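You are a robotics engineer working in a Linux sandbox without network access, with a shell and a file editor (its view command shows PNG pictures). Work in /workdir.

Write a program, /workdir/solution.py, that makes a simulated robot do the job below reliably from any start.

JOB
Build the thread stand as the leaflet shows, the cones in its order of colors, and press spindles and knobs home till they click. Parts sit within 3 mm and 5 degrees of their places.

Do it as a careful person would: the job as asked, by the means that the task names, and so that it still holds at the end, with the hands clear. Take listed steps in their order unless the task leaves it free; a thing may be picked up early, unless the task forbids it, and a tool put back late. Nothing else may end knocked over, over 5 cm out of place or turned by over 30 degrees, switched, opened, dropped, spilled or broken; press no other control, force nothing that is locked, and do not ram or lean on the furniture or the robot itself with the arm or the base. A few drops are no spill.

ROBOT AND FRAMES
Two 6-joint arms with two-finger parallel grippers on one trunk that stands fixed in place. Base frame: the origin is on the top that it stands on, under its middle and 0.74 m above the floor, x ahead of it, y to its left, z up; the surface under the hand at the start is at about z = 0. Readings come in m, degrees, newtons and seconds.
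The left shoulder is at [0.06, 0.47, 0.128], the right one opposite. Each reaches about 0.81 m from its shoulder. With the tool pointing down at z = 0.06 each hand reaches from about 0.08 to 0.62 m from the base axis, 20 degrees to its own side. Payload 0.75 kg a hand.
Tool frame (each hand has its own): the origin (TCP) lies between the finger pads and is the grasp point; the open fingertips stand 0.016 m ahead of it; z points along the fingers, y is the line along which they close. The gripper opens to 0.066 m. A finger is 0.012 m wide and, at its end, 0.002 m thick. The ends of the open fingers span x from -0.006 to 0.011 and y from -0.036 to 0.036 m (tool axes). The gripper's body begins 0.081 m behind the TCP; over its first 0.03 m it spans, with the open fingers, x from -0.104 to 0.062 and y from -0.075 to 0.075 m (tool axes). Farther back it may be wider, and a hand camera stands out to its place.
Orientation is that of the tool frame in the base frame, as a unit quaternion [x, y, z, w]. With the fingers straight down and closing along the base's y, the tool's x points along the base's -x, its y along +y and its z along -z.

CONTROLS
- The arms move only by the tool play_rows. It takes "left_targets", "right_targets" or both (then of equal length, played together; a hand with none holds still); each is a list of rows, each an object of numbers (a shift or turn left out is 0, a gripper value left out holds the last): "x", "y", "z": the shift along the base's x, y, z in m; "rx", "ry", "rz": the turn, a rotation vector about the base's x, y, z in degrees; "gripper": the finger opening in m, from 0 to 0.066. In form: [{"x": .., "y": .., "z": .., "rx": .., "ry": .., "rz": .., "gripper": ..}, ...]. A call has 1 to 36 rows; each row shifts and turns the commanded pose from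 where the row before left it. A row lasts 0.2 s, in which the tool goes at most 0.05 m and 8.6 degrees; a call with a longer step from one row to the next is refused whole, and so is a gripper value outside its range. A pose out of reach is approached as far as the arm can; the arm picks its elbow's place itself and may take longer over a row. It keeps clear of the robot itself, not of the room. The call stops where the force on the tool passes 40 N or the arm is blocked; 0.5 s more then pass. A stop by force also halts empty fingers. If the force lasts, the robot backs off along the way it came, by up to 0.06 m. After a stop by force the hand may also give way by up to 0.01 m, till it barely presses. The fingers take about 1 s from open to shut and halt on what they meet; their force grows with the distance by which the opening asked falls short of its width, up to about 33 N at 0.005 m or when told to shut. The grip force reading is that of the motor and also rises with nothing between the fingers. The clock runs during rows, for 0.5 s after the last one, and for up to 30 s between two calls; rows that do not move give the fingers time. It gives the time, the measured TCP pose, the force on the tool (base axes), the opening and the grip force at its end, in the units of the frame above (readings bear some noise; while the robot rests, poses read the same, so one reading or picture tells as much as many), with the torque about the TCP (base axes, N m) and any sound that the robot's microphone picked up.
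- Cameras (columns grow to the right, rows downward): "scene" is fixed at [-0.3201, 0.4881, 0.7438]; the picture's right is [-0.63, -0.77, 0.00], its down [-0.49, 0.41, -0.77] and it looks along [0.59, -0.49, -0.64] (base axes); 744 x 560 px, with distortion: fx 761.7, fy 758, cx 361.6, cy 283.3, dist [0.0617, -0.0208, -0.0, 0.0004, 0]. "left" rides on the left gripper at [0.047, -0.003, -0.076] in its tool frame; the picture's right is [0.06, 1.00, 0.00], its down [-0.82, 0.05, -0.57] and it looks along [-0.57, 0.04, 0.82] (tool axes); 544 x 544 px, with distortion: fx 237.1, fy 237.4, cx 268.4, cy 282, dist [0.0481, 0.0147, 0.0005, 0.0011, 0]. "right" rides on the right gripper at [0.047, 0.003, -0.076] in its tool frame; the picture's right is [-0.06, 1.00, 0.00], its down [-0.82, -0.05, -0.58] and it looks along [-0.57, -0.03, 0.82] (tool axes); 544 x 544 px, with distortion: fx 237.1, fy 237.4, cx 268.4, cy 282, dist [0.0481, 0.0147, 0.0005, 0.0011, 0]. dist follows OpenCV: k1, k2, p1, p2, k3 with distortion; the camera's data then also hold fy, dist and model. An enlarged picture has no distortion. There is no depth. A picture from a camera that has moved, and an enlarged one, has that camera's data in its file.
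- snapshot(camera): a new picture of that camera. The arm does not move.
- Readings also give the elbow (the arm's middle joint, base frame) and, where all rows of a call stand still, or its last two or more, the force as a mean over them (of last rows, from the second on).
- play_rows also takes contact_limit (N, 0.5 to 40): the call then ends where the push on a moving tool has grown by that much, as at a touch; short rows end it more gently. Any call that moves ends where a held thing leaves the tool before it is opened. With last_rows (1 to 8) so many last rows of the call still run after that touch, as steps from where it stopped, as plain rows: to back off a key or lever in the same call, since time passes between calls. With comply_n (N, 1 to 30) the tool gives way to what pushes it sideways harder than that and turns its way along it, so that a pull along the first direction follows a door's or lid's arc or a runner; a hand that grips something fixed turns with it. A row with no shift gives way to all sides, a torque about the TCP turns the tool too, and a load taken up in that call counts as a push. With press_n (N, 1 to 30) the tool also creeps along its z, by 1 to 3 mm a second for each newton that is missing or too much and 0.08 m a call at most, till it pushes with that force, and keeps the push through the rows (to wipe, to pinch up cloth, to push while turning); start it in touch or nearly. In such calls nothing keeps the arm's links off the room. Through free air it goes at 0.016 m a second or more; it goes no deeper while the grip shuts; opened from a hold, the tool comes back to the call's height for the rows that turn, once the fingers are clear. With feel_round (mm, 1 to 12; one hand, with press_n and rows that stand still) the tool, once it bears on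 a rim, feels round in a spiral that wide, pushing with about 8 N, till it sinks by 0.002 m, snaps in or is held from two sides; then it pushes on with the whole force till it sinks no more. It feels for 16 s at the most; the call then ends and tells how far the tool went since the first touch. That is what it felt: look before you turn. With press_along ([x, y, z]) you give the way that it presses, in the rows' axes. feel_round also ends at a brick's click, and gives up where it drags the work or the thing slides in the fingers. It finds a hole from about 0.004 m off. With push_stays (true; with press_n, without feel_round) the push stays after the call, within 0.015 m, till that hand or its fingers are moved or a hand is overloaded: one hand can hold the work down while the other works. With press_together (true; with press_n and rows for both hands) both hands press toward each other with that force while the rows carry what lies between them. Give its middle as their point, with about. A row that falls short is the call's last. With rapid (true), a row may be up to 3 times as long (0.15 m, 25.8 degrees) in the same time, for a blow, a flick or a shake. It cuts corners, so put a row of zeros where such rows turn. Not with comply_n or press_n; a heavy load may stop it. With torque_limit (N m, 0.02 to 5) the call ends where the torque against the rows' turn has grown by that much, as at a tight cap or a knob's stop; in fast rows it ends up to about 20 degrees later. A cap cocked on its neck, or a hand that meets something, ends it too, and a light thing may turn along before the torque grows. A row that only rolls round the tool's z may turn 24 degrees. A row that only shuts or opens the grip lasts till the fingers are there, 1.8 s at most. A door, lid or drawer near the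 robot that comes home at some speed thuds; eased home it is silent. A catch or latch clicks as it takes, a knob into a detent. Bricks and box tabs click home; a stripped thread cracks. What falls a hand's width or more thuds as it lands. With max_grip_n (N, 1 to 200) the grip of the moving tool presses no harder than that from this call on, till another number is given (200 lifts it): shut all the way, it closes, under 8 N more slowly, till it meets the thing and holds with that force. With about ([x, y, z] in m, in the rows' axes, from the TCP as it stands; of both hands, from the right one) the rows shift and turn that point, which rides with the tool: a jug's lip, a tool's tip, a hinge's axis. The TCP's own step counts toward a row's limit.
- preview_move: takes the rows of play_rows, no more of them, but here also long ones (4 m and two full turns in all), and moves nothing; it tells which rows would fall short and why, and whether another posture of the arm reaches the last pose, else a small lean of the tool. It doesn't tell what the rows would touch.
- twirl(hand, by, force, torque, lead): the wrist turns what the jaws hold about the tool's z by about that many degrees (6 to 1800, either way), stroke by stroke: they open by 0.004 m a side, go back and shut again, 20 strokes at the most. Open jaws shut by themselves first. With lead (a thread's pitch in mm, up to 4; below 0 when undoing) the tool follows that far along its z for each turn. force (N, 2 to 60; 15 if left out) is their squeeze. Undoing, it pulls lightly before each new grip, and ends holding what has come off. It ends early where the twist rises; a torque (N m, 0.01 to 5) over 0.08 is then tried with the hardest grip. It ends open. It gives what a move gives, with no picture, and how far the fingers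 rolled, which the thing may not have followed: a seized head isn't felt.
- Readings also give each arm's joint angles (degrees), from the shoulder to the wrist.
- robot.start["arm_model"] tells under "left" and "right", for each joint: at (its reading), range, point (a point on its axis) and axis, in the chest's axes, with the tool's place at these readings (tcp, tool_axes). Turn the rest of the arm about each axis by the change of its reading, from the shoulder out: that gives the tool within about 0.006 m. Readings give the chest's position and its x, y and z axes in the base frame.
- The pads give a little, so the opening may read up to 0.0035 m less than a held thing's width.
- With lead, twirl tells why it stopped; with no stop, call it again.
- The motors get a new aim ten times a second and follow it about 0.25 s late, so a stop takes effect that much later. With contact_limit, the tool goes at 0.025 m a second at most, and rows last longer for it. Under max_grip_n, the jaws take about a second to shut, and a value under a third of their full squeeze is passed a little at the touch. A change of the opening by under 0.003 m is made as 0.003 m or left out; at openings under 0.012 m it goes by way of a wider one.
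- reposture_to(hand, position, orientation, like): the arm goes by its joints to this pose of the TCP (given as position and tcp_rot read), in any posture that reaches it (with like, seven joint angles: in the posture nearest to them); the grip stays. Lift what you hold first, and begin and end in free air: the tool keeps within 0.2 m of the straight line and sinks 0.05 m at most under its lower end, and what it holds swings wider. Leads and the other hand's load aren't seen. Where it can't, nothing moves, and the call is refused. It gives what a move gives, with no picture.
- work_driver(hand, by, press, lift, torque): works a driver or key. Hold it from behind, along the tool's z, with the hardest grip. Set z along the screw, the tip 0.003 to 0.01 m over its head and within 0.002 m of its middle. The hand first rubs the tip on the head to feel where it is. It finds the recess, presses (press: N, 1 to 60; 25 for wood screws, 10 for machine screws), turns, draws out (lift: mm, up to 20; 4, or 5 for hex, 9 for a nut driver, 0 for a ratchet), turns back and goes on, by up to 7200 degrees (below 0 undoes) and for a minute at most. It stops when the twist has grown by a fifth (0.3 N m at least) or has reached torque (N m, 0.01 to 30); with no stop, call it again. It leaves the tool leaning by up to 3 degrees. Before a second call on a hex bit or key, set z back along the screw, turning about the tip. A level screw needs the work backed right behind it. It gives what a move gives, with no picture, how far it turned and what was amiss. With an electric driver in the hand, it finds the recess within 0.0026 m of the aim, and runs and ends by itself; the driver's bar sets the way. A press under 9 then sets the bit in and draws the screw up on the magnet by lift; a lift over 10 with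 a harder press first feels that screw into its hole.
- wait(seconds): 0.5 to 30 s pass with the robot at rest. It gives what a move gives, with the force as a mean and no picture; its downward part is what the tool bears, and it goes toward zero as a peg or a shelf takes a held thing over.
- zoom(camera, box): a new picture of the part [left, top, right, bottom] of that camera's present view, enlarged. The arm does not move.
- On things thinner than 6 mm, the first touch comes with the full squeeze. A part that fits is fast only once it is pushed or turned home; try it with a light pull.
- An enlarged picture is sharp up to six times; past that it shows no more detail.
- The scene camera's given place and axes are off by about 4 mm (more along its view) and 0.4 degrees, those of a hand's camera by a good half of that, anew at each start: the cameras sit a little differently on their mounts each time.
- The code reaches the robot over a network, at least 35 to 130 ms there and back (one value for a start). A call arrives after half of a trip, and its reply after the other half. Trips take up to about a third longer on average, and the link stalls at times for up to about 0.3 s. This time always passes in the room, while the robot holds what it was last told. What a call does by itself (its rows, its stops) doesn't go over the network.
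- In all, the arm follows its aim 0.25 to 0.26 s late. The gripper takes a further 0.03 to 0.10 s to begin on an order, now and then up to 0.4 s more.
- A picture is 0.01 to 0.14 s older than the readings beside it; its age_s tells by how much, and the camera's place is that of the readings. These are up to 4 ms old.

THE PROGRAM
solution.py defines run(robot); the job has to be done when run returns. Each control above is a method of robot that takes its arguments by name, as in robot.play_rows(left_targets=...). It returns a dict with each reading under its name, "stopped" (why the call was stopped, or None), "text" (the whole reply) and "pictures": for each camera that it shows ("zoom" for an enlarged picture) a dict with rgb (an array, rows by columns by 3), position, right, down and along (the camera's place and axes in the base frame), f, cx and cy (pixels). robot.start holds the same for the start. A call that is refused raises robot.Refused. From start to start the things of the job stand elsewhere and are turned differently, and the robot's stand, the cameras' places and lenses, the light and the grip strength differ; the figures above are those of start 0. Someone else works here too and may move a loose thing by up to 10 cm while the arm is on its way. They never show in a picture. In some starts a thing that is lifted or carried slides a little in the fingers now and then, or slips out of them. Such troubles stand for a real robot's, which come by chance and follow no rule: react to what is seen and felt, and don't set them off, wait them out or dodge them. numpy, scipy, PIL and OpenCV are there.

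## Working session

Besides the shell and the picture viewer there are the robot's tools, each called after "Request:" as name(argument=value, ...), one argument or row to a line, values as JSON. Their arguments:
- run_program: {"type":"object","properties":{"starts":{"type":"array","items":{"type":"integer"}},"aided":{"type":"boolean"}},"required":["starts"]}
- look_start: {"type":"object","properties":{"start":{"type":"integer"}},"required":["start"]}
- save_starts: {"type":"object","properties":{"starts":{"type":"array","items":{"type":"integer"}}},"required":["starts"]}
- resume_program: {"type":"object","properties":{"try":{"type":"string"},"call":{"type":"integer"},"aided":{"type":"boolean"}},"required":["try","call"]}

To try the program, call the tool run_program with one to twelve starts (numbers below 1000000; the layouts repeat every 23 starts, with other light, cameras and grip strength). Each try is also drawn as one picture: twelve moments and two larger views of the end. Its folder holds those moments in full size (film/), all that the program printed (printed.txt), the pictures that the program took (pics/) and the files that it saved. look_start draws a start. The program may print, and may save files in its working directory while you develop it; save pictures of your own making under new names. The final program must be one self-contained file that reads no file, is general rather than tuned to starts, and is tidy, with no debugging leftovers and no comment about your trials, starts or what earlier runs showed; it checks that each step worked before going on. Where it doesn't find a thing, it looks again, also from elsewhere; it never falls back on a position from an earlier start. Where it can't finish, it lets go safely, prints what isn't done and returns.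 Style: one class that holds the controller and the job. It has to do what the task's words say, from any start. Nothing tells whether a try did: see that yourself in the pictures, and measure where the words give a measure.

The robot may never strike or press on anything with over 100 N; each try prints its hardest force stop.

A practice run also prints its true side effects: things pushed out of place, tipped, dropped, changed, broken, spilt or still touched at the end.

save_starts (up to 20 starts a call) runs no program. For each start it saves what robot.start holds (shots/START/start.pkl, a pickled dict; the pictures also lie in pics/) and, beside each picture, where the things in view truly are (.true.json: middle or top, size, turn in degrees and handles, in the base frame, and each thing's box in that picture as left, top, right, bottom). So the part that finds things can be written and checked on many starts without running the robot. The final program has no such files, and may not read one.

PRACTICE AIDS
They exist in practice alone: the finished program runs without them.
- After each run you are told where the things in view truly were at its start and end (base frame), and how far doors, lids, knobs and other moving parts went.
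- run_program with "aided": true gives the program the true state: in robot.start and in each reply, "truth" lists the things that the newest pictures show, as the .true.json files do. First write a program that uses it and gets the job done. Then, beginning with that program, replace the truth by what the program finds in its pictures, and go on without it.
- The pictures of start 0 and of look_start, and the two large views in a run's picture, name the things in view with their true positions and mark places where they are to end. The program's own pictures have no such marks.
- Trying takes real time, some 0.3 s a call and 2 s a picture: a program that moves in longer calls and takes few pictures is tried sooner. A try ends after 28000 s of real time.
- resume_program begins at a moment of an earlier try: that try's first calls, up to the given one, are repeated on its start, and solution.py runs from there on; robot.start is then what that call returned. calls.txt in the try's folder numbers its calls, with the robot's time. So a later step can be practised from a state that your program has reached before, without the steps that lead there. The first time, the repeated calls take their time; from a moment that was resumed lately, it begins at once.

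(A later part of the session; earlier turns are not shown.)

```bash
cd /workdir && cat src/60_find.py src/70_plan.py
```

```text
    # ---- Finding things

    def gone(self, name, view):
        """Whether the view shows bare table where the map has the thing."""
        points = self.balls([name])[:, :3]
        shown = in_sight(view, points, self.screen(name)) & (unit(view.pose[:3, 3] - points)[:, 2] > 0.7)
        return shown.mean() > 0.3 and sample(coloured(view, "table"), project(view, points[shown]), cv2.INTER_NEAREST).mean() > 0.5

    def guesses(self, name, views):
        """Poses at which the views show the thing's colour and the map has nothing of that colour."""
        thing = self.things[name]
        known = self.balls(n for n, other in self.things.items() if not other.lost and (other.colour == thing.colour or n == "leaflet"))
        for view in views:
            coloured(view, thing.colour)
        views = [masked(view, known) for view in views]
        if thing.kind == "pad":
            return [shifted(T, -0.01 * UP) for T in flat_shapes(views, "dark", 0.01, 0.024, [0], 0.45)]
        if thing.kind in TURNED:
            z, least, most = {"cone": (0.035, 4e-4, 9e-3), "knob": (0.01, 1e-4, 1.5e-3)}[thing.kind]
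            points = [(-rays(view, pixel)[2], on_level(view, pixel, z)) for view in views for pixel in blobs(view, thing.colour, z, least, most)]
            return [frame(p - z * UP) for _, p in sorted(points, key=lambda p: -p[0])]
        z, half, origin = {"base": (BASE_TOP, (0.168, 0.042), (0, 0.006, 0)), "rack": (RACK_TOP, (0.067, 0.0445), (0, 0, -RACK_TOP)),
                           "bar": (REST_TOP + 0.009, (0.16, 0.011), (0, 0, -0.009))}[thing.kind]
        shapes = flat_shapes(views, thing.colour, z, half, np.radians(np.arange(0, 180, 3)), 0.35)
        return [T @ frame(R=turn_z(a)) @ frame(origin) for T in shapes for a in ((0, np.pi) if name == "base" else (0,))]

    def spot(self, name, views):
        """Looks for a lost thing in wide views and notes where it is."""
        kind, screen, fits = self.things[name].kind, self.screen(name), []
        for T in self.guesses(name, views)[:6] + ([] if self.things[name].local is None else [self.pose(name)]):
            points = carry(T, BALLS[kind][:, :3])
            best = sorted(views, key=lambda v: -in_sight(v, points, screen).mean() * unit(v.pose[:3, 3] - T[:3, 3])[2])[:2]
            spread = (0.008, 0.008, 0.001, 0, 0, 0 if kind in TURNED else 0.04)
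            fits += [fit_pose([view], kind, T, spread, (0.008, 0.004, 0.002, 0.001), screen=screen) for view in best]
            if max(fit.share * (fit.count > 40) for fit in fits) > 0.8:
                break
        fit = max(fits, key=lambda f: f.share * (f.count > 25), default=None)
        if fit and fit.share > {"knob": 0.3, "pad": 0.4, "cone": 0.5}.get(kind, 0.65) and fit.count > 25:
            self.note(name, fit.pose)
            LOG("spotted", name, fit.pose[:3, 3] * 1e3, round(fit.share, 2), fit.count)  # dev
            if name == "bar" and self.things["rest"].lost:
                self.note("rest", shifted(fit.pose, -fit.pose[2, 3] * UP))

    def notice(self, views):
        """Checks the map against wide views, and looks in them for all that is lost."""
        if self.things["leaflet"].lost:
            leaflet = max(filter(None, map(spot_leaflet, views)), key=lambda found: found.share, default=None)
            if leaflet:
                self.note("leaflet", leaflet.pose)
                self.order = leaflet.order
        for name, thing in self.things.items():
            if thing.colour and thing.on is None and not thing.lost and self.pose(name)[2, 2] > 0.95:
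                if not thing.lost and any(self.gone(name, view) for view in views): LOG("GONE", name, self.pose(name)[:3, 3] * 1e3)  # dev
                thing.lost = any(self.gone(name, view) for view in views)
        for name, thing in self.things.items():
            if thing.colour and thing.lost and not thing.stray:
                self.spot(name, views)

    def outlook(self, hand, goal):
        """A wide view from a tool frame, or None if the hand cannot get there."""
        try:
            self.park(HANDS[hand == "left"])
            self.travel(hand, goal, opening=OPEN, rest=2)
        except RuntimeError:
            return None
        return self.look(hand)

    def viewpoints(self, point, distance):
        """Hands and tool frames whose camera sees the point from that far, the handiest first."""
        found, balls = [], self.scenery()
        for hand in HANDS:
            for heading, lean in product(np.radians(np.arange(-180, 180, 20)), (0, -0.35, 0.35)):
                R = tool_axes(heading, lean)
                T = frame(point - R @ (self.arm[hand].mount[:3, 3] + distance * SIGHT), R)
                strain = self.strain(hand, T) + 3 * abs(lean)
                if strain < 6 and T[2, 3] > CRUISE + 0.02 and self.gap(hand, self.solve(hand, T), balls, hand_boxes(OPEN)) > 0.02:
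                    found.append((strain, hand, T))
        return [entry[1:] for entry in sorted(found, key=lambda entry: entry[0])]

    def stock_rack(self):
        """Tells the posts in the rack from the spindles by their outlines, each in the view that shows it best."""
        rods, close = [name for name, thing in self.things.items() if thing.kind in RODS], []
        tall = [int(self.things[name].kind == "post") for name in rods]
        stands = self.viewpoints(self.pose("rack")[:3, 3] + 0.09 * UP, 0.3)
        for hand, T in stands[:12:2] + stands[12::5][:6]:
            view = self.outlook(hand, T)
            self.notice([view] if view else [])
            if view and not self.things["rack"].lost:
                feet = carry(self.pose("rack"), [(x, y, RACK_FLOOR) for x, y in RACK_HOLES])
                close.append(self.look(hand, np.r_[feet, feet + 0.171 * UP]))
                fits = [[max((fit_pose([shot], kind, frame(foot), (0.003, 0.003, 0.001, 0, 0, 0), (0.004, 0.002, 0.001)) for shot in close),
                             key=lambda fit: fit.share) for kind in RODS] for foot in feet]
                fits.sort(key=lambda pair: pair[1].share - pair[0].share)
                LOG("rack", [(round(a.share, 2), round(b.share, 2)) for a, b in fits])  # dev
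                if all(pair[k].share > max(0.41 - 0.01 * len(close), pair[1 - k].share + 0.05) for pair, k in zip(fits, tall)):
                    for name, pair, k in zip(rods, fits, tall):
                        self.note(name, pair[k].pose, "rack")
                    return
        raise RuntimeError("the rods in the rack could not be told apart")

    def missing(self):
        """The lost things that are still worth a search."""
        return [name for name, thing in self.things.items()
                if thing.lost and self.searches[name] < 2 and (thing.colour or thing.local is not None or name == "leaflet")]

    def survey(self):
        """Looks over the whole table with both hands."""
        views = [self.outlook(hand, frame((x, SIDE[hand] * y, 0.28), tool_axes(0, np.radians(lean)))) for hand in HANDS[::-1] for x, y, lean in OUTLOOKS]
        self.notice([view for view in views if view])
        self.search()
        for name in ("leaflet", "rack"):
            if self.things[name].lost:
                raise RuntimeError(f"the {name} was not found")
        self.stock_rack()

    def search(self):
        """Looks from place after place, nearest to where a lost thing was last seen first, till nothing is lost."""
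        places = [(x, y, heading) for x in (0.06, 0.17, 0.28, 0.39, 0.5)
                  for y, heading in ((-0.42, 0.3), (-0.28, -0.5), (-0.12, 0.6), (0.0, 0.0), (0.12, -0.6), (0.28, 0.5), (0.42, -0.3))]
        mistaken = []
        while self.missing() and places:
            known = [self.pose(name)[:2, 3] for name in self.missing() if self.things[name].local is not None]
            places.sort(key=lambda place: min([np.linalg.norm(place[:2] - last) for last in known], default=0))
            x, y, heading = places.pop(0)
            hand = HANDS[y < 0]
            frames = [frame((x, y, 0.26) - 0.15 * R[:, 2] * (1, 1, 0), R) for R in (tool_axes(heading, lean) for lean in (0, 0.25, 0.5))]
            goal = next((T for T in frames if self.strain(hand, T) < 4), None)
            view = None if goal is None else self.outlook(hand, goal)
            if view:
                self.notice([view])
                if not self.things["base"].lost:
                    self.measure_base([view], 2)
                suspects = [(name, self.suspect(name, view, mistaken)) for name in self.missing() if self.things[name].kind in ROLLER]
                for name, suspect in suspects:
                    if suspect and self.things[name].lost and not self.inspect(name, view, suspect):
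                        mistaken.append((name, carry_balls(suspect.pose, BALLS[self.things[name].kind])))
        self.searches.update(self.missing())

    def likely_poses(self, name, views, around, within, mistaken=()):
        """Groups of poses at which the views show something like a part that may lie any way up."""
        thing = self.things[name]
        alike = [n for n, other in self.things.items() if not other.lost and n not in ("base", "rack", "rest")
                 and (n == "leaflet" or thing.colour in (None, other.colour))]
        strip = BRIM if thing.kind in RODS else STRIP[:len(STRIP) * (thing.colour == "dark")]
        clutter = np.concatenate([self.fixtures, self.balls(alike), carry_balls(self.pose("base"), strip), *(balls for n, balls in mistaken if n == name)])
        return roller_poses([evidence(view, thing.colour, clutter) for view in views], thing.kind, self.screen(name), around, within, self.luck)

    def usual_poses(self, name, view):
        """Where a lost part may stand upright: in a free seat or a hole of the rack near its last place, or on the table."""
        thing = self.things[name]
        seats = [self.seat(thing.kind, hole) for hole in self.holes(thing.kind) if not self.part_at(thing.kind, hole)]
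        seats += [self.pose("rack") @ frame((x, y, RACK_FLOOR)) for x, y in RACK_HOLES if thing.kind in RODS]
        seats = [T for T in seats if thing.local is not None and np.linalg.norm((T - self.pose(name))[:2, 3]) < 0.03]
        return [[T] for T in seats + (self.guesses(name, [view])[:1] if thing.colour else [])]

    def fit_closely(self, name, hand, poses, close=()):
        """Enlarges the place of the first pose and fits a part to that and to earlier close views."""
        kind = self.things[name].kind
        close = [*close, self.close_up(hand, carry_balls(poses[0], BALLS[kind]) + (0, 0, 0, 0.012 + ROLLER[kind][1] / 5))]
        fit = best_roller(close, kind, poses, self.screen(name), self.balls(["base", "rack"]))
        LOG("inspected", name, len(close), round(fit.share, 2), carry(fit.pose, ROLLER[kind][0] * UP) * 1e3, fit.pose[:3, 2])  # dev
        return Record(pose=fit.pose, share=fit.share, close=close)

    def suspect(self, name, view, mistaken):
        """The best fit of a lost part to enlargements of what is like it in the present view, or None."""
        kind, best = self.things[name].kind, None
        around, within = (np.array([0.3, 0, 0]), 1.0) if self.things[name].local is None else (self.pose(name)[:3, 3], 0.25)
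        taken = np.concatenate([self.screen(name, "base", "rack", "rest"), *(balls for n, balls in mistaken if n == name)])
        for poses in self.usual_poses(name, view) + self.likely_poses(name, [view], around, within, mistaken)[:3]:
            if in_sight(view, fronts(view.pose[:3, 3], carry_balls(poses[0], BALLS[kind])), taken).mean() > 0.5:
                fit = self.fit_closely(name, view.camera, poses)
                best = fit if fit.share > (best.share if best else 0.42) else best
                if fit.share > 0.65:
                    break
        return best

    def inspect(self, name, view, fit):
        """Looks at a suspect from two more sides, and notes its pose if it is the lost part; tells whether it is."""
        kind, views = self.things[name].kind, [view]
        middle, half, _ = ROLLER[kind]
        for hand, T in self.viewpoints(carry(fit.pose, middle * UP), 0.21 + half / 2):
            eye, at = (T @ self.arm[hand].mount)[:3, 3], carry(fit.pose, middle * UP)
            if (len(views) < 3 and fit.share > 0.3 and all(unit(eye - at) @ unit(other.pose[:3, 3] - at) < 0.88 for other in views)
                    and blocked(eye, fronts(eye, carry_balls(fit.pose, BALLS[kind])), self.screen(name, "base", "rack", "rest")).mean() < 0.3):
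                views += filter(None, [self.outlook(hand, T)])
                if len(views) > len(fit.close):
                    others = self.likely_poses(name, views, at, 0.02)[:1]
                    fit = self.fit_closely(name, hand, [fit.pose, *(T for poses in others for T in poses)], fit.close)
        if fit.share < (0.7, 0.5, 0.44)[len(views) - 1]:
            return False
        self.note(name, max(self.alike(kind, fit.pose), key=lambda T: T[2, 2]))
        self.things[name].stray = True
        self.claim_seat(name)
        self.notice(views)
        return True

    @staticmethod
    def alike(kind, pose):
        """The pose, and its reverse if the part is the same both ways up."""
        return [pose] + [reverse(kind, pose)] * (kind in ("spindle", "pad"))

    # ---- Planning grips

    def strain(self, hand, T):
        """How awkward a tool frame is for the arm; infinite out of reach."""
        q = self.solve(hand, T)
        if q is None or q[2] < np.radians(34):
            return np.inf
        q = np.degrees(q)
        return (max(58 - q[2], q[2] - 145, 0) / 13) ** 2 + (q[3] / 70) ** 2 + (q[5] / 150) ** 2 + (max(35 - q[4], q[4] - 108, 0) / 12) ** 2

    def reluctance(self, T):
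        """What trouble adds to a tool frame's cost: something by chance, and much where the hand has failed before."""
        failures = sum(np.linalg.norm((T - other)[:3, 3]) < 0.03 and np.abs(T - other).max() < 0.25 for other in self.shunned)
        return self.luck.random() * self.unrest + 12 * failures

    @staticmethod
    def backing(kind, hold):
        """How far the tool must go back along its fingers for them to be clear of the thing."""
        balls = carry_balls(hold, BALLS[kind])
        return next((d for d in np.arange(0.015, 0.14, 0.005) if gap_to_boxes(hand_boxes(0), frame((0, 0, -d)), balls) > 0.008), 0.14)

    def stance(self, hand, frames, way, opening, name, floor=0.0, least=0.002):
        """The cost and frame of the best of the tool frames for handling a thing; way(T) gives the other frames that the tool must pass."""
        balls, boxes = self.scenery([name], floor), hand_boxes(opening)
        best = np.inf, None
        for strain, T in sorted(((self.strain(hand, T) + self.reluctance(T), T) for T in frames), key=lambda pair: pair[0]):
            if strain >= best[0]:
                break
            passed = [T, *way(T)]
            strain = (strain + max(self.strain(hand, P) for P in passed)) / 2
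            gap = 0.02
            for P in passed if strain < best[0] else ():
                gap = min(gap, self.gap(hand, self.solve(hand, P), balls, boxes, floor=floor))
                if gap < least:
                    break
            cost = strain + ((0.02 - gap) / 0.009) ** 2 + max(0.002 - gap, 0) / 0.0003
            if gap >= least and cost < best[0]:
                best = cost, T
        return best

    @staticmethod
    def turnings(kind):
        return [frame(R=turn_z(a)) for a in np.radians(np.arange(0, 360, {"bar": 180, "spindle": 6}.get(kind, 12)))]

    @staticmethod
    def from_above(frames, opening, floor, roll=0.1):
        """Those of the tool frames whose fingers point down and close about level, raised as far as the fingertips need."""
        frames = [T for T in frames if abs(T[2, 1]) < roll and T[2, 2] < -0.55]
        lifts = [max(0, floor + 0.001 - undersides(hand_boxes(opening), T).min()) for T in frames]
        return [shifted(T, lift * UP) for T, lift in zip(frames, lifts) if lift < 0.006]

    def way_out(self, name, pose):
        """The shifts that free a part: first along the table if something lies over it, then up."""
        load = carry_balls(pose, BALLS[self.things[name].kind])
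        balls = self.scenery([name], bottom(load))

        def gap(shift):
            return gap_to_balls(load + np.r_[shift, 0], balls)

        need = min(gap(np.zeros(3)), 0.002) - 0.002
        for far, a in [(0, 0), *product(np.arange(0.02, 0.08, 0.01), np.radians(np.arange(0, 360, 30)))]:
            slide = far * turn_z(a)[:, 0]
            if (all(gap(slide + z * UP) > (0.005 if far else need) for z in np.arange(0.005, 0.1, 0.005))
                    and all(gap(share * slide) > need for share in (0.25, 0.5, 0.75, 1))):
                return [slide] * bool(far) + [slide + next((z for z in (0.04, 0.06, 0.08) if gap(slide + z * UP) > 0.002), 0.1) * UP]
        return [0.04 * UP]

    def grasps(self, name, pose, tight=False):
        """The ways to take a part that lies at the pose, the cheapest first; tight ones may brush against what is next to it."""
        kind, found = self.things[name].kind, []
        grip, floor = GRIP[kind], max(0.0, bottom(carry_balls(pose, BALLS[kind])) - 0.005 * (kind == "bar"))
        gape, out = grip.width + 0.007 if tight else grip.gape, self.way_out(name, pose)
        heights = grip.heights if pose[2, 2] > 0.7 else sorted(grip.heights, key=lambda height: abs(height - ROLLER[kind][0]))
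        for hand, way_up, lean in product(HANDS, self.alike(kind, pose), np.radians(grip.leans)):
            R, seats = tool_axes(0, lean), lean < 1
            for height in heights:
                G = frame(height * UP - R @ (TIP - grip.depth * UP), R)
                frames = self.from_above([way_up @ Z @ G for Z in self.turnings(kind)], gape, floor, 0.45 if tight or kind == "bar" else 0.1)
                blind = unit(carry(inverse(G @ self.arm[hand].mount), -HOVER * UP))[2] < 0.705
                if not frames or (seats and blind) or gap_to_boxes([b[-4:] for b in hand_boxes(gape)], G, BALLS[kind]) < 0.005:
                    continue
                back = self.backing(kind, inverse(G))

                def way(T):
                    far = max(back, (CRUISE - T[2, 3]) / -T[2, 2] + 0.02)
                    return [T @ frame((0, 0, -d)) for d in np.linspace(far, 0, 4, endpoint=False)] + [shifted(T, shift) for shift in out]

                cost, T = self.stance(hand, frames, way, gape, name, floor, -0.004 if tight else 0.002)
                if T is not None:
                    awkward = min(lean / (0.3 if kind == "pad" else 0.45), 2.5) ** 2 + (height != heights[0])
                    found.append(Record(hand=hand, name=name, pose=way_up, tool=T, hold=inverse(T) @ way_up, watch=way(T)[0],
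                                        back=back, gape=gape, out=out, seats=seats, stop=None, cost=cost + awkward))
                    if cost < 2:
                        break
        return sorted(found, key=lambda grasp: grasp.cost)

    def seat(self, kind, hole):
        """Where a part belongs."""
        return self.pose("base") @ frame((0 if kind == "bar" else HOLE_X[hole], 0, SEAT[kind].z))

    def aside(self, hand, kind, hold, T):
        """The shift that takes a part, held so over its seat, out of the camera's line of sight to the mouth."""
        if kind == "bar":
            return -0.028 * np.sign(T[0, 1]) * T[:3, 1]
        ahead, eye = unit(np.cross(T[:3, 1], UP)), T[:3, :3] @ (self.arm[hand].mount - hold)[:3, 3]
        radius = max(r for _, r in TURNED[kind].outline) / 1000
        return max(radius + 0.008 + HOVER * (eye @ ahead) / (eye[2] + HOVER), 0) * ahead

    def seating(self, hand, name, hold, hole):
        """The best way to seat a part that is held so; a ring may be let go a little early, a rod may hover aside to show its hole."""
        kind = self.things[name].kind
        seat, back, best = self.seat(kind, hole), self.backing(kind, hold), Record(cost=np.inf)
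        mouth, screen = carry(self.pose("base"), ring_edge((HOLE_X[hole], 0, 0), 0.008, 6)[:, :3]), self.screen(name, "base")
        for drop, sidestep in product((0, 0.008, 0.016, 0.024) if kind in ("pad", "cone") else [0], (0, 0.04, -0.04) if kind in RODS else [0]):
            rise, extra = SEAT[kind].slide + HOVER - drop, drop / 0.008 + abs(sidestep) / 0.04

            def way(T):
                return [shifted(T, rise * UP + self.aside(hand, kind, hold, T) + sidestep * T[:3, 1]), shifted(T, rise / 2 * UP),
                        T @ frame((0, 0, -back / 2)), T @ frame((0, 0, -back))]

            if extra < best.cost and hold[2, 2] < -0.45:
                frames = [shifted(seat @ Z @ inverse(hold), drop * UP) for Z in self.turnings(kind)]
                frames = [T for T in frames if kind not in RODS or not blocked((way(T)[0] @ self.arm[hand].mount)[:3, 3], mouth, screen).any()]
                cost, T = self.stance(hand, frames, way, GRIP[kind].width + 0.012, name, BASE_TOP)
                if cost + extra < best.cost:
                    best = Record(cost=cost + extra, tool=T, hover=way(T)[0], drop=drop)
        return best

    def setting(self, hand, name, hold, pose):
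        """The best way to set a part that is held so down on the table at the pose."""
        kind = self.things[name].kind
        back, opening = self.backing(kind, hold), GRIP[kind].width + 0.012

        def way(T):
            return [shifted(T, CRUISE * UP), shifted(T, CRUISE / 2 * UP), T @ frame((0, 0, -back))]

        frames = self.from_above([pose @ Z @ inverse(hold) for Z in self.turnings(kind)], opening, 0, 0.2)
        roomy = frames and gap_to_balls(carry_balls(pose, BALLS[kind]), self.scenery([name])) > 0.012
        cost, T = self.stance(hand, frames if roomy else [], way, opening, name)
        return Record(cost=cost + 6 * (kind in RODS and pose[2, 2] > 0.7), tool=T, pose=pose)

    def direct(self, grasps, hole):
        """The cheapest of the grasps with which a part can be seated at once, or None."""
        best = None
        for grasp in grasps:
            if grasp.seats and (best is None or grasp.cost < best.total):
                total = grasp.cost + self.seating(grasp.hand, grasp.name, grasp.hold, hole).cost
                if total < (best.total if best else np.inf):
                    best = Record(**vars(grasp), total=total)
        return best

    def free_spots(self, name, hands):
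        """Bare places on the table, the roomiest and nearest to those hands first."""
        spots = np.array([(x, y, 0.02) for x in np.arange(0.05, 0.46, 0.01) for y in np.arange(-0.36, 0.361, 0.01)])
        balls = self.scenery([name])
        room = np.array([(np.linalg.norm(balls[:, :3] - spot, axis=1) - balls[:, 3]).min() for spot in spots]) - GRIP[self.things[name].kind].width / 2
        far = np.max([np.abs(np.linalg.norm(spots - self.arm[hand].shoulder, axis=1) - 0.38) for hand in hands], 0)
        cost = np.where(room > 0.015, (np.maximum(far - 0.1, 0) / 0.05) ** 2 + (np.maximum(0.06 - room, 0) / 0.02) ** 2, np.inf)
        for _ in range(6):
            if np.isfinite(cost.min()):
                spot = spots[cost.argmin()]
                cost[np.linalg.norm(spots - spot, axis=1) < 0.05] = np.inf
                yield spot * (1, 1, 0)

    def stops(self, name, hands, lying):
        """Poses in which a part can rest at bare places: upright, and also lying if that is asked for."""
        kind = self.things[name].kind
        turns = [turn_z(np.pi / 2)]
        if lying and kind != "pad":
            tilt = {"bar": 0, "cone": np.radians(95.3)}.get(kind, np.pi / 2)
            turns += [turn_z(a) @ turn_y(tilt) for a in np.radians(np.arange(0, 360, 60))]
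        return [resting_pose(kind, spot, R) for spot in self.free_spots(name, hands) for R in turns]

    def plan(self, name, hole):
        """How to take a part: for its seat, or for a stop on the table from where it can be taken better."""
        thing, pose = self.things[name], self.pose(name)
        grasps = self.grasps(name, pose) or (self.grasps(name, pose, tight=True) if thing.stray or self.unrest else [])
        best = self.direct(grasps, hole)
        if grasps and (best is None or (best.total > grasps[0].cost + 4 and (thing.stray or thing.kind in ("pad", "cone", "knob")))):
            hands = {grasps[0].hand, HANDS[bool(self.seat("pad", hole)[1, 3] < 0)]}
            for stop in self.stops(name, hands, lying=pose[2, 2] < 0.7 or thing.kind in (*RODS, "bar")):
                settings = [(grasp, self.setting(grasp.hand, name, grasp.hold, stop)) for grasp in grasps[:6]]
                grasp, setting = min(settings, key=lambda pair: pair[0].cost + pair[1].cost)
                total = grasp.cost + setting.cost + 3
                if total < (best.total if best else np.inf):
                    then = self.direct(self.grasps(name, stop), hole)
                    total += then.total if then else 40 + 10 * self.luck.random() - 10 * stop[2, 2]
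                    if total < (best.total if best else np.inf):
                        best = Record(**{**vars(grasp), "stop": stop}, total=total)
        return best
```

```bash
cd /workdir && cat src/75_handle.py
```

```text
    # ---- Measuring parts

    def close_up(self, hand, balls):
        return self.look(hand, np.concatenate([balls[:, :3] + balls[:, 3:] * way for way in np.r_[np.eye(3), -np.eye(3)]]))

    def measure(self, name, views, spread, pivot=(0, 0, 0), reach=0.004, least=0.35, shifts=()):
        """Fits a thing to the views near where the map has it, or at one of the shifts from there if that fits clearly better.

        Notes the pose, and tells whether the thing was found."""
        thing, T = self.things[name], self.pose(name)
        fit, *others = (fit_pose(views, thing.kind, shifted(T, shift), spread, (reach, reach / 2, 0.001, 0.0005), pivot, self.screen(name))
                        for shift in (0, *shifts))
        others = [other for other, way in zip(others, (unit(shift) @ T[:3, :3] for shift in shifts))
                  if other.count > 1.2 * fit.count + 8 and other.share > fit.share + 0.15 and way @ other.cover[:3, :3] @ way < 0.002 ** 2]
        fit = max(others, key=lambda other: other.count, default=fit)
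        LOG("  measure", name, round(fit.share, 2), fit.count, (carry(fit.pose, pivot) - carry(self.pose(name), pivot)) * 1e3, np.degrees(fit.pose[:2, 2]), np.sqrt(np.diag(fit.cover))[:3] * 1e3)  # dev
        found = fit.share > least and fit.count > 55 * least
        if found:
            self.note(name, fit.pose, thing.on)
        return found

    def locate(self, hand, name):
        """Measures where a part is, from close by; one on its side may have rolled. It counts as lost if it is not there."""
        thing, upward = self.things[name], np.abs(self.pose(name)[2, :3])
        rolls = np.outer((-0.02, -0.01, 0.01, 0.02), unit(np.cross(UP, self.pose(name)[:3, 2]))) if upward[2] < 0.7 else ()
        swing = 0.003 + 0.007 * (thing.kind in RODS) + 0.04 * upward
        spread = np.r_[0.004 - 0.0025 * upward, swing * (1, 1, thing.kind == "bar")]
        pivot = GRIP[thing.kind].heights[0] if upward[2] > 0.7 else ROLLER[thing.kind][0]
        view = self.close_up(hand, self.balls([name]) + (0, 0, 0, 0.01 * (upward[2] < 0.7)))
        thing.lost = not self.measure(name, [view], spread, pivot * UP, 0.005, 0.18 if thing.stray else 0.3, rolls)
        return not thing.lost

    def measure_hold(self, hand):
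        """Measures how the held part sits in the fingers, where it may have slid or swung; tells whether it was seen."""
        name, width = self.held(hand), self.width(hand)
        thing, grip = self.things[name], GRIP[self.things[name].kind]
        if width < 0.3 * grip.width:
            return False
        view = self.close_up(hand, self.balls([name]) + (0, 0, 0, 0.008))
        pivot, best, best_score = carry(inverse(thing.local), TIP - grip.depth * UP), None, 0.25
        spread = (0.002, 0.0007, 0.003, 0.015, 0.05, 0.02 * (name == "bar"))
        squash = min(1.0, (width + 0.001) / grip.width) if grip.pinch else 1.0
        for doubt, T in hold_changes(thing.kind, view.tool @ thing.local, pivot):
            if best_score + doubt > 0.68:
                break
            fit = fit_pose([view], thing.kind, T, spread, (0.003, 0.0015, 0.0007, 0.0005), pivot, squash=squash)
            if fit.share - doubt > best_score and fit.count > 20:
                best, best_score = fit, fit.share - doubt
        LOG("  hold", name, "unseen") if best is None else LOG("  hold", name, round(best.share, 2), best.count, "moved", (inverse(view.tool) @ best.pose - thing.local)[:3, 3] * 1e3, np.degrees((inverse(view.tool) @ best.pose - thing.local)[:3, 2]), "w", round(self.width(hand) * 1e3, 1))  # dev
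        if best:
            thing.local = inverse(view.tool) @ best.pose
        return best is not None

    def check_hold(self, hand):
        if not self.measure_hold(hand):
            raise RuntimeError(f"the {self.held(hand)} is not seen in the fingers")

    def slid(self, name, hold):
        """How far any point of a held part has moved since it was held so."""
        points = BALLS[self.things[name].kind][:, :3]
        return np.linalg.norm(carry(self.things[name].local, points) - carry(hold, points), axis=1).max()

    def measure_base(self, views, hole):
        """Measures the base afresh, true above all at that hole; tells whether it was seen. A held bar hides too much of it to tell a slide."""
        at = np.array([HOLE_X[hole], 0, 0])
        self.things["base"].local[2, 3] = BASE_TOP
        slides = () if self.things["bar"].on in HANDS else np.outer((-0.03, -0.02, -0.01, 0.01, 0.02, 0.03), self.pose("base")[:3, 0])
        seen = self.measure("base", views, (0.003, 0.003, 0.0008, 0.003, 0.003, 0.01), at, shifts=slides)
        R = turn_z(yaw_of(self.pose("base")))
        self.things["base"].local = frame(carry(self.pose("base"), at) - R @ at, R)
        return seen

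    def rod_in(self, hole):
        return self.part_at("spindle", hole) or self.part_at("post", hole)

    def top(self, name):
        """The middle of a turned part's top, in its own frame."""
        return TURNED[self.things[name].kind].outline[-1][0] / 1000 * UP

    def find_mouth(self, hand, hole, wide):
        """Measures the point at which a part enters: the hole's mouth, or the top of the rod in it, which may lean."""
        rod = self.rod_in(hole)
        mouth = carry(self.pose("base"), (HOLE_X[hole], 0, 0))
        view = self.close_up(hand, self.balls([rod]) + (0, 0, 0, 0.012) if rod else np.array([[*mouth, 0.03]]))
        seen = self.measure_base([wide, view], hole)
        if rod:
            self.note(rod, frame(self.seat(self.things[rod].kind, hole)[:3, 3], self.pose(rod)[:3, :3]), "base")
            if self.measure(rod, [view], (0.0004, 0.0004, 0.0004, 0.012, 0.012, 0), least=0.25) or (seen and self.things[rod].home):
                return carry(self.pose(rod), self.top(rod))
        if not seen:
            self.things["base"].lost = True
            raise RuntimeError("the base is not where it was")
        if rod:
            self.lose(rod)
            raise RuntimeError(f"the {rod} is not seen in its hole")
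        return carry(self.pose("base"), (HOLE_X[hole], 0, 0))

    def front_post(self, R):
        """The hole of the post that lies ahead of a hand that holds the bar with these axes."""
        return 5 * int(R[:, 0] @ self.pose("base")[:3, 0] < 0)

    def measure_rear_post(self, hand, R):
        """Carries the bar past the post that will be out of sight behind the hand, and measures that post."""
        hole = 5 - self.front_post(R)
        tip = carry(self.pose(self.rod_in(hole)), self.top(self.rod_in(hole)))
        goal = frame(tip - R @ (self.arm[hand].mount[:3, 3] + (-0.03, 0.045 * np.sign(R[0, 1]), 0.16)), R)
        if self.strain(hand, goal) < 20:
            self.travel(hand, goal, rest=3)
            self.find_mouth(hand, hole, self.look(hand))

    def claim_seat(self, name):
        """Notes a part as seated if it sits at a free seat that it may have; tells whether it does."""
        thing, catch = self.things[name], SEAT[self.things[name].kind].catch
        for hole in self.holes(thing.kind):
            off = inverse(self.seat(thing.kind, hole)) @ self.pose(name)
            straight = off[2, 2] > np.cos(np.radians(1.3 if thing.kind == "post" else 5)) and (name != "bar" or abs(off[1, 0]) < 0.03)
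            if (straight and np.hypot(*off[:2, 3]) < 0.005 and abs(off[2, 3] - catch) < 0.0027 + catch
                    and name in self.candidates(thing.kind, hole) and not self.part_at(thing.kind, hole)):
                self.note(name, self.pose(name), "base")
                thing.hole, thing.stray = hole, False
                return True
        return False

    # ---- Handling parts

    def layout(self):
        return np.array([np.zeros(3) if thing.lost else self.pose(name)[:3, 3] for name, thing in self.things.items() if thing.on not in HANDS])

    def unmoved(self, layout):
        return np.abs(self.layout() - layout).max() < 0.006

    def pick(self, grasp):
        """Takes a part and lifts it; does nothing more once things turn out to have been moved."""
        hand, name = grasp.hand, grasp.name
        thing, grip = self.things[name], GRIP[self.things[name].kind]
        LOG("pick", name, hand, "lean %.0f" % np.degrees(np.arccos(np.clip(-grasp.hold[2, 2], -1, 1))), "cost %.1f" % grasp.total, "" if grasp.stop is None else f"stop {grasp.stop[:3, 3] * 1e3} {grasp.stop[:3, 2]}", "gape", grasp.gape, np.array(grasp.out).ravel() * 1e3)  # dev
        self.note(name, grasp.pose, thing.on)
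        layout = self.layout()

        def goal(back):
            return self.pose(name) @ inverse(grasp.hold) @ frame((0, 0, -back))

        def still_there():
            found = self.locate(hand, name)
            self.notice([self.look(hand)])
            return found and not self.claim_seat(name) and self.unmoved(layout)

        self.park(HANDS[hand == "left"])
        self.travel(hand, grasp.watch, opening=grasp.gape, rest=3)
        if not still_there():
            return
        if np.linalg.norm(goal(grasp.back)[:3, 3] - grasp.watch[:3, 3]) > 0.015:
            self.glide(hand, goal(grasp.back), 0.09, rest=2)
            if not still_there():
                return
        self.settle(hand, goal(grasp.back - 0.004), TIP, 0.0012)
        self.glide(hand, goal(0), 0.04)
        if np.linalg.norm(self.miss(hand, goal(0), TIP)) < 0.01:
            self.settle(hand, goal(0), TIP, 0.001, 4)
        LOG("  at grasp", self.miss(hand, goal(0), TIP) * 1e3)  # dev
        if np.linalg.norm(self.miss(hand, goal(0), TIP)) > 0.006:
            self.glide(hand, goal(grasp.back), 0.06)
            raise RuntimeError(f"the {hand} hand did not reach the {name}")
        width = self.pinch(hand, grip.pinch) if grip.pinch else self.grip(hand, 0)
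        LOG("  width", width * 1e3, self.state[hand + "_finger_force"])  # dev
        if not -0.005 < width - grip.width < 0.003:
            self.let_go(hand, grasp.gape, grasp.back)
            self.lose(name)
            raise RuntimeError(f"the fingers missed the {name}")
        T = self.tool(hand)
        hold = inverse(T) @ self.pose(name)
        if thing.kind in TURNED:
            hold = hold @ frame(R=turn_z(np.arctan2(-hold[1, 0], hold[1, 1])))
        hold[1, 3] -= carry(hold, (0, 0, carry(inverse(hold), TIP)[2]))[1]
        thing.on, thing.local, self.offers = hand, hold, 0
        for shift in grasp.out:
            self.glide(hand, shifted(T, shift), 0.04, rest=2)
        planned = bottom(self.balls([name]))
        self.check_hold(hand)
        sunk = planned - bottom(self.balls([name]))
        if sunk > 0.008:
            self.glide(hand, shifted(self.tool(hand), sunk * UP), 0.04)

    def let_go(self, hand, opening, back):
        self.grip(hand, min(opening, OPEN))
        self.glide(hand, self.tool(hand) @ frame((0, 0, -back)), 0.06, rest=1)

    def upright(self, hand, R):
        """The tool axes nearest to R in which the held part stands straight."""
        return turn(np.cross(R @ self.things[self.held(hand)].local[:3, 2], UP)) @ R

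    def set_down(self, hand, pose):
        """Sets the held part down on the table, unless the place turns out to be taken or the hold to have changed."""
        name, layout = self.held(hand), self.layout()
        thing = self.things[name]
        planned, goal = thing.local, self.setting(hand, name, thing.local, pose).tool
        LOG("set down", name, pose[:3, 3] * 1e3, pose[:3, 2])  # dev
        if goal is None:
            return
        self.travel(hand, shifted(goal, CRUISE * UP), rest=2)
        self.notice([self.look(hand)])
        seen = self.measure_hold(hand)
        if self.unmoved(layout) and self.slid(name, planned) < 0.004:
            goal = goal @ planned @ inverse(thing.local)
            self.glide(hand, shifted(goal, 0.008 * UP), 0.07 if seen else 0.02, touching=not seen)
            if seen and np.linalg.norm(self.miss(hand, goal, TIP)) > 0.018:
                self.shunned.append(goal)
                raise RuntimeError(f"the {hand} hand did not reach the table")
            self.glide(hand, shifted(goal, -0.002 * UP), 0.02, touching=True)
            LOG("  down at", self.pose(name)[:3, 3] * 1e3)  # dev
            back = self.backing(thing.kind, thing.local)
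            self.note(name, shifted(self.pose(name), (pose[2, 3] - self.pose(name)[2, 3]) * UP))
            thing.stray = pose[2, 2] < 0.99 or thing.kind in (*RODS, "bar")
            self.let_go(hand, GRIP[thing.kind].width + 0.012, back)
            if not self.locate(hand, name):
                self.lose(name)

    def put_away(self, hand):
        """Sets the held part down at any bare place: at rest if that can be done, else as it hangs in the fingers."""
        name = self.held(hand)
        thing = self.things[name]
        hanging = [resting_pose(thing.kind, spot, tool_axes(heading) @ thing.local[:3, :3])
                   for spot in self.free_spots(name, [hand]) for heading in np.radians(np.arange(0, 360, 60))]
        for poses in (self.stops(name, [hand], lying=True), hanging):
            setting = min((self.setting(hand, name, thing.local, pose) for pose in poses), key=lambda setting: setting.cost, default=None)
            if setting and setting.tool is not None:
                return self.set_down(hand, setting.pose)
        raise RuntimeError(f"no way to set the {name} down")

    def alignment(self, hand, hole, R, wide):
        """The tool frame, turned about as R, at which the held part begins to enter, and its points that do."""
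        name, R = self.held(hand), self.upright(hand, R)
        hold = self.things[name].local
        if name != "bar":
            return frame(self.find_mouth(hand, hole, wide) - R @ hold[:3, 3], R), hold[None, :3, 3]
        self.find_mouth(hand, self.front_post(R), wide)
        posts = [self.rod_in(hole) for hole in (0, 5)]
        tips = np.array([carry(self.pose(post), self.top(post)) for post in posts])
        if abs(np.linalg.norm(tips[1] - tips[0]) - np.ptp(HOLE_X)) > 0.0045:
            self.lose(min(posts, key=lambda post: self.pose(post)[2, 2]))
            raise RuntimeError("a post leans too far for the bar")
        along, wanted = R @ hold[:3, 0], unit(tips[1] - tips[0])
        R = turn_z(np.cross(along, wanted)[2] / (along @ wanted)) @ R
        return frame(tips.mean(0) - R @ hold[:3, 3], R), carry(hold, np.outer(HOLE_X[::5], (1, 0, 0)))

    def enter(self, hand, goal, feet):
        """Brings the feet down just past the goal frame, on the arc along which the shoulder alone moves them; tells whether they went in."""
        thing, shoulder = self.things[self.held(hand)], self.arm[hand].shoulder
        hold, reach, axis = thing.local, carry(goal, feet).mean(0) - shoulder, turn_z(arm_angles(shoulder, goal)[0])[:, 1]
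        stride, deepest = 0.002 if GRIP[thing.kind].pinch else 0.004, 0.008 * np.clip(reach[:2] @ reach[:2] / 0.22, 1, 1.8)

        def swung(height):
            return frame(shoulder, turn(axis * height / np.cross(axis, reach)[2])) @ frame(-shoulder) @ goal

        self.glide(hand, swung(0.009), 0.04)
        for height in (0.0065, 0.004, 0.002):
            self.steer(hand, swung(height), feet)
        astray, lag = True, 0.0
        trace = []  # dev
        for _ in range(9):
            if astray:
                self.settle(hand, swung(0.002), feet, 0.0005 + 0.0002 * len(feet))
                trace.append(self.miss(hand, goal, feet).ravel() * 1e3)  # dev
                depth = reached = 0.002
            self.steer(hand, swung(-depth), feet, touching=True)
            miss = self.miss(hand, goal, feet)
            trace.append(miss.ravel() * 1e3)  # dev
            before, reached = reached, miss[:, 2].mean()
            if reached < -0.0015 and thing.kind not in RODS:
                lag = (carry(thing.local @ inverse(hold), feet) - feet) @ goal[2, :3] if self.measure_hold(hand) else np.inf
            slipping = np.abs(lag).max() > 0.002
            entered = not slipping and reached < -0.0037 and (miss[:, 2] + lag).max() < -0.0025
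            if entered or slipping or (depth >= deepest and reached > before - 0.0003):
                break
            astray = reached > -0.001 and np.hypot(*miss[:, :2].T).max() > 0.0013
            depth = min(depth + (stride if reached < 0.001 else 0.002), deepest)
        LOG("  try", *np.round(trace, 1), "lag", np.round(lag * 1e3, 1))  # dev
        return entered

    def mate(self, hand, hole, seating):
        """Brings the held part over its hole or rod, feels it in, lowers it and lets go."""
        name, layout = self.held(hand), self.layout()
        thing, seat = self.things[name], SEAT[self.things[name].kind]
        LOG("mate", name, hole, "cost %.1f" % seating.cost, seating.drop)  # dev
        self.offers += 1
        planned, clicks = thing.local, self.clicks
        if name == "bar":
            self.measure_rear_post(hand, seating.tool[:3, :3])
        high = shifted(seating.hover, 0.04 * UP)
        if thing.kind == "post" and self.strain(hand, high) < 20:
            self.travel(hand, high, rest=2)
            self.check_hold(hand)
            if self.slid(name, planned) > 0.008:
                return
        self.travel(hand, seating.hover, rest=3)
        wide = self.look(hand)
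        self.notice([wide])
        self.check_hold(hand)
        if not self.unmoved(layout) or self.slid(name, planned) > 0.008:
            return
        hold, (goal, feet) = thing.local, self.alignment(hand, hole, seating.tool[:3, :3], wide)
        if not self.enter(hand, shifted(goal, self.luck.normal(0, min(0.0003 * self.unrest, 0.001), 3) * (1, 1, 0)), feet):
            self.glide(hand, shifted(goal, HOVER * UP), 0.04)
            raise RuntimeError(f"the {name} did not go in")
        seated = shifted(goal, goal[:3, :3] @ (hold - thing.local)[:3, 3] + (seat.catch + seating.drop - seat.slide) * UP)
        for resisted in (False, True, True):
            self.glide(hand, shifted(seated, -0.001 * UP), 0.03, touching=True, rest=1)
            short = self.miss(hand, seated, feet)[:, 2].mean()
            if short < 0.002:
                break
        LOG("  lowered", self.miss(hand, seated, feet).ravel() * 1e3, INFO(self, hand))  # dev
        if resisted and thing.kind in RODS and self.clicks == clicks and self.measure_hold(hand):
            short, thing.local = self.pose(name)[2, 3] - self.seat(thing.kind, hole)[2, 3], hold
            LOG("  foot short", round(short * 1e3, 1))  # dev
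        if short > {"bar": 0.006, "spindle": 0.011, "post": 0.011}.get(thing.kind, np.inf):
            self.glide(hand, shifted(goal, HOVER * UP), 0.02)
            raise RuntimeError(f"the {name} did not go down")
        back = self.backing(thing.kind, thing.local)
        self.note(name, shifted(self.seat(thing.kind, hole), seat.catch * UP))
        self.let_go(hand, GRIP[thing.kind].width + 0.012, back)
        tilt = 0.01 if thing.kind in RODS else 0.005
        view = self.close_up(hand, self.balls([name]))
        if not (self.measure(name, [view], (0.001, 0.001, 0.003, tilt, tilt, 0.01 * (name == "bar"))) and self.claim_seat(name)):
            self.lose(name)
            raise RuntimeError(f"the {name} is not seen at its seat")
        thing.home = self.clicks > clicks

    def press(self, name):
        """Presses a part home with the tips of the shut fingers, harder and harder till it clicks."""
        thing, top, stances = self.things[name], carry(self.pose(name), self.top(name)), []
        for hand in HANDS:
            frames = [frame(top - R @ TIP, R) for R in (tool_axes(heading) for heading in np.radians(np.arange(0, 360, 12)))]
            cost, T = self.stance(hand, frames, lambda T: [shifted(T, 0.03 * UP)], 0, name)
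            stances.append((cost + 10 * np.linalg.norm(top - self.arm[hand].shoulder), hand, T))
        cost, hand, T = min(stances, key=lambda stance: stance[0])
        if T is None:
            raise RuntimeError(f"no way to press the {name}")
        LOG("press", name, hand, "cost %.1f" % cost)  # dev
        self.park(HANDS[hand == "left"])
        self.travel(hand, shifted(T, 0.03 * UP), opening=0, rest=3)
        wide, layout = self.look(hand), self.layout()
        self.notice([wide])
        if not self.unmoved(layout):
            return
        view = self.close_up(hand, self.balls([name]) + (0, 0, 0, 0.01))
        self.measure_base([wide, view], thing.hole)
        if not self.measure(name, [view], (0.001, 0.001, 0.0015, 0.012, 0.012, 0)):
            self.lose(name)
            raise RuntimeError(f"the {name} is not seen at its seat")
        goal = shifted(T, carry(self.pose(name), self.top(name)) - top)
        top, clicks, q = carry(goal, TIP), self.clicks, arm_angles(self.arm[hand].shoulder, goal)
        self.glide(hand, shifted(goal, 0.008 * UP), 0.05)
        self.settle(hand, shifted(goal, 0.003 * UP), TIP, 0.0008)
        self.steer(hand, shifted(goal, -0.002 * UP), TIP, touching=True)
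        for force in (12, 22, 28, 33, 38, 43, 48):
            stopped = self.drive(hand, [q], rest=1, push=(top, -force * UP))
            LOG("  push", force, self.miss(hand, goal, TIP) * 1e3, INFO(self, hand), self.clicks - clicks)  # dev
            if stopped or self.clicks > clicks or np.linalg.norm(self.miss(hand, goal, TIP)) > 0.008:
                break
        self.drive(hand, [q], touching=True)
        self.glide(hand, shifted(goal, 0.03 * UP), 0.05, rest=1)
        if self.clicks == clicks:
            raise RuntimeError(f"the {name} did not click")
        thing.home = True
        self.note(name, shifted(self.pose(name), -SEAT[thing.kind].catch * UP), "base")
```

```bash
cd /workdir && cat src/80_job.py src/99_run.py exp/dev.py
```

```text
    # ---- The job

    def holes(self, kind):
        """The holes at which parts of a kind belong, in the order in which they are served."""
        rising = [int(hole) for hole in np.argsort(carry(self.pose("base"), np.outer(HOLE_X, (1, 0, 0)))[:, 1])]
        inner, ends = rising[1:5], rising[::5]
        return {"spindle": inner, "pad": inner[::-1], "cone": inner, "post": ends, "bar": [0], "knob": ends[::-1]}[kind]

    def candidates(self, kind, hole):
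        """The parts that may still go to that hole."""
        return [name for name, thing in self.things.items()
                if thing.kind == kind and thing.hole is None and (kind != "cone" or thing.colour == self.order[hole - 1])]

    def part_at(self, kind, hole):
        return next((name for name, thing in self.things.items() if thing.kind == kind and thing.hole == hole), None)

    def open_steps(self):
        """What is still to do, in the leaflet's order."""
        steps = []
        for kind in ("spindle", "pad", "cone", "post", "bar", "knob"):
            parts = {hole: self.things.get(self.part_at(kind, hole)) for hole in self.holes(kind)}
            steps += [("fit", kind, hole) for hole, part in parts.items() if not part]
            steps += [("press home", kind, hole) for hole, part in parts.items() if SEAT[kind].catch and not (part and part.home)]
        return steps

    def fetch(self, kind, hole):
        """Takes a part for that hole, one that has gone astray first, and sets it down again if it needs another grip."""
        names = [name for name in self.candidates(kind, hole) if not self.things[name].lost]
        for group in ([name for name in names if self.things[name].stray], [name for name in names if not self.things[name].stray]):
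            grasp = min(filter(None, (self.plan(name, hole) for name in group)), key=lambda grasp: grasp.total, default=None)
            if grasp:
                try:
                    self.pick(grasp)
                except RuntimeError:
                    self.shunned.append(grasp.tool)
                    raise
                if grasp.stop is not None and self.held(grasp.hand):
                    self.set_down(grasp.hand, grasp.stop)
                return
        for name in names:
            if self.things[name].stray and self.unrest > 2:
                self.lose(name)
        raise RuntimeError(f"no {kind} can be taken")

    def advance(self, action, kind, hole):
        """Makes the next move toward a step; a part that will not go in is set down and taken anew."""
        hand = next(filter(self.held, HANDS), None)
        if hand:
            name = self.held(hand)
            wanted = action == "fit" and name in self.candidates(kind, hole) and self.offers < 10 and not self.things["base"].lost
            seating = self.seating(hand, name, self.things[name].local, hole) if wanted else None
            if seating and seating.cost < np.inf:
                self.mate(hand, hole, seating)
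            else:
                self.put_away(hand)
        elif self.missing():
            self.search()
        elif action == "fit":
            self.fetch(kind, hole)
        else:
            self.press(self.part_at(kind, hole))

    def recover(self):
        """Finds out whether a part that was carried is still in the fingers."""
        for hand in filter(self.held, HANDS):
            name = self.held(hand)
            self.play(hand, [{}] * 4)
            if not self.measure_hold(hand) and self.grip(hand, 0) < 0.004:
                print(f"The {name} has left the fingers.")
                self.note(name, shifted(self.pose(name), -bottom(self.balls([name])) * UP))
                self.lose(name)

    def prepare(self):
        self.find_base()
        self.calibrate()
        CHECKPOINT(self, "calibrated")  # dev
        self.survey()
        CHECKPOINT(self, "surveyed")  # dev

    def build(self):
        """Works through the open steps, with other choices after each trouble."""
        tries = Counter()
        while True:
            step = next((step for step in self.open_steps() if step[0] == "fit" or tries[step] < 5), None)
            if step is None or tries[step] == 30:
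                return
            if step[1] == STOP_AT: return  # dev
            if not tries[step]:
                self.unrest = 0.0
            CHECKPOINT(self, step)  # dev
            tries[step] += 1
            try:
                self.advance(*step)
            except RuntimeError as trouble:
                LOG("TROUBLE", trouble)  # dev
                print(f"Trying again: {trouble}.")
                self.unrest += 0.7
                self.recover()

    def lower_and_release(self, hand):
        """Lowers the held part straight down till it bears on something, and lets go."""
        name = self.held(hand)
        thing = self.things[name]
        back = self.backing(thing.kind, thing.local)
        self.glide(hand, shifted(self.tool(hand), -bottom(self.balls([name])) * UP), 0.02, touching=True, contact_limit=12)
        self.lose(name)
        self.let_go(hand, GRIP[thing.kind].width + 0.012, back)

    def withdraw(self):
        """Sets down what is still held and takes both hands out of the way, open."""
        for hand in sorted(HANDS, key=lambda hand: not self.held(hand)):
            for release in (self.put_away, self.put_away, self.lower_and_release):
                try:
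                    if self.held(hand):
                        release(hand)
                    if not self.held(hand):
                        self.park(hand)
                        self.grip(hand, OPEN)
                        break
                except RuntimeError as trouble:
                    print(f"While withdrawing: {trouble}.")

    def run(self):
        try:
            self.prepare()
            self.build()
            undone = [f"{action} the {kind}" + f" at hole {hole + 1} of 6" * (kind != "bar") for action, kind, hole in self.open_steps()]
        except Exception as trouble:
            undone = [f"build the stand ({trouble})"]
        self.withdraw()
        print("Not done: " + "; ".join(undone) + "." if undone else "The thread stand is built.")


def run(robot):
    ThreadStand(robot).run()


import pickle, time, os
np.set_printoptions(precision=2,suppress=True,linewidth=200)
def pack(v):
    d={k:x for k,x in vars(v).items() if k in ('camera','f','centre','pose','tool','read_joints')}
    d['png']=cv2.imencode('.png',v.colours.astype(np.uint8))[1].tobytes(); d['free']=cv2.imencode('.png',v.free)[1].tobytes()
    return d
def save_state(s,name):
    d={k:v for k,v in vars(s).items() if k not in('robot',)}
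    d['state']={k:v for k,v in s.state.items() if k!='pictures'}
    pickle.dump(d,open(name,'wb'))
def load_state(robot,path):
    s=ThreadStand.__new__(ThreadStand); vars(s).update(pickle.load(open(path,'rb'))); s.robot=robot; s.log=[]
    if not hasattr(s,'things'):
        s.things={name: Record(kind=kind, colour=colour, on=None, local=None, lost=True, hole=None, home=False) for name, kind, colour in THINGS}
        s.note('base',s.base); s.order=None; s.clicks=0; s.luck=np.random.default_rng(0); s.unrest=0
    for t in s.things.values():
        if not hasattr(t,'stray'): t.stray=False
    s.fixtures=np.concatenate([TRUNK, *(carry_balls(frame(arm.shoulder * (1, 1, 0)), FOOT) for arm in s.arm.values())])
    if not hasattr(s,'shunned'): s.shunned=[]
    if not hasattr(s,'searches'): s.searches=Counter(); s.offers=0
    return s
def resume(robot,run,name='state.pkl'):
    s=load_state(robot,f'/workdir/runs/{run}/{name}'); s.state=robot.start; s.views=[]
    for h,a in s.arm.items():
        if not hasattr(a,'command'): s.rebase(h)
    return s
def snap(s,cam,points=None,border=0.1):
    v=s.look(cam,points,border); s.views.append(pack(v)); pickle.dump(s.views,open('views.pkl','wb')); return v
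def around(p,r,h=0): return [np.add(p,d) for d in ((r,0,0),(-r,0,0),(0,r,0),(0,-r,0),(r,0,h),(-r,0,h),(0,r,h),(0,-r,h))]
def info(s,h): 
    st=s.state
    return f"t{st['t']:.1f} p{s.tool(h)[:3,3]*1e3} F{np.array(st[h+'_ft_force'])} w{st[h+'_grip_width']*1e3:.1f} g{st[h+'_finger_force']} stop={st['stopped']}"
def gauge(s,c):
    b=carry(s.base,(0,-.006,0)); a=np.arctan2(b[1],b[0])-np.arctan2(c[1],c[0])
    return lambda *p: turn_z(a)@np.array(p,float)
def fitpart(v,kind,T,spread,reaches=(0.004,0.002,0.001,0.0005),**k):
    return fit_pose(v if isinstance(v,list) else [v],lambda eye:turned_edges(kind,eye),T,spread,reaches,**k)
def extra(s):
    return [l for l in s.state['text'].split('\n') if not l.startswith(('left','right','chest','t:'))]
STOP_AT=None
VERBOSE=False
DEV=Record(calls=0,t=0,file=None,views={},notes=[])
def LOG(*a):
    line=f"[{DEV.calls} {DEV.t:.0f}s] "+' '.join(map(str,a))
    if DEV.file: DEV.file.write(line+'\n'); DEV.file.flush()
    elif os.environ.get('V'): print(line)
    if a[0] in('GONE','STOPPED') and not(a[0]=='STOPPED' and 'left the tool' in line): DEV.notes.append(line[:70].replace('TROUBLE the ',''))
def INFO(s,h):
    st=s.state
    return f"F{np.array(st[h+'_ft_force'])} w{st[h+'_grip_width']*1e3:.1f} stop={st['stopped']}"
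def CHECKPOINT(s,what):
    if DEV.file and not os.path.exists(f'state_{DEV.calls}.pkl'):
        LOG('checkpoint',what); save_state(s,f'state_{DEV.calls}.pkl'); pickle.dump(DEV.views,open('meta.pkl','wb'))
class Counted:
    def __init__(s,robot): s.r=robot; s.start=robot.start; s.Refused=robot.Refused
    def __getattr__(s,k):
        def call(**kw):
            DEV.calls+=1
            out=getattr(s.r,k)(**kw); DEV.t=out.get('t',DEV.t)
            for l in out['text'].splitlines():
                if l.startswith('heard') and 'snap' not in l: LOG('HEARD',l)
            if out.get('stopped'): LOG('stopped' if 'in row 1 ' in out['stopped'] and 'left the tool' in out['stopped'] and len(list(kw.values())[0])==1 else 'STOPPED',out['stopped'][:70])
            return out
        return call
def start_dev(robot,run=None,call=0):
    DEV.file=open('log.txt','w'); DEV.calls=call; robot=Counted(robot)
    mv=ThreadStand.make_view
    def make_view(s,camera,picture):
        v=mv(s,camera,picture)
        DEV.views[DEV.calls]=dict({k:x for k,x in vars(v).items() if k in ('camera','f','centre','pose','tool','read_joints')},
            free=cv2.imencode('.png',v.free)[1].tobytes(),things=pickle.dumps(s.things),state={k:x for k,x in s.state.items() if k not in('pictures','truth')})
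        return v
    ThreadStand.make_view=make_view
    if run is None: return ThreadStand(robot)
    return resume(robot,run,f'state_{call}.pkl' if os.path.exists(f'/workdir/runs/{run}/state_{call}.pkl') else 'state.pkl')
def finish_dev(s,job):
    import traceback
    t=time.process_time()
    try: job(); msg='finished'
    except RuntimeError as e: msg='GAVE UP: '+str(e)
    except Exception as e: msg=str(e) if type(e).__name__=='Cut' else traceback.format_exc()[-500:]
    LOG(msg); CHECKPOINT(s,'end'); pickle.dump(DEV.views,open('meta.pkl','wb'))
    print('; '.join(DEV.notes[:10])); print(msg,f'calls {DEV.calls} cpu {time.process_time()-t:.0f}')
```

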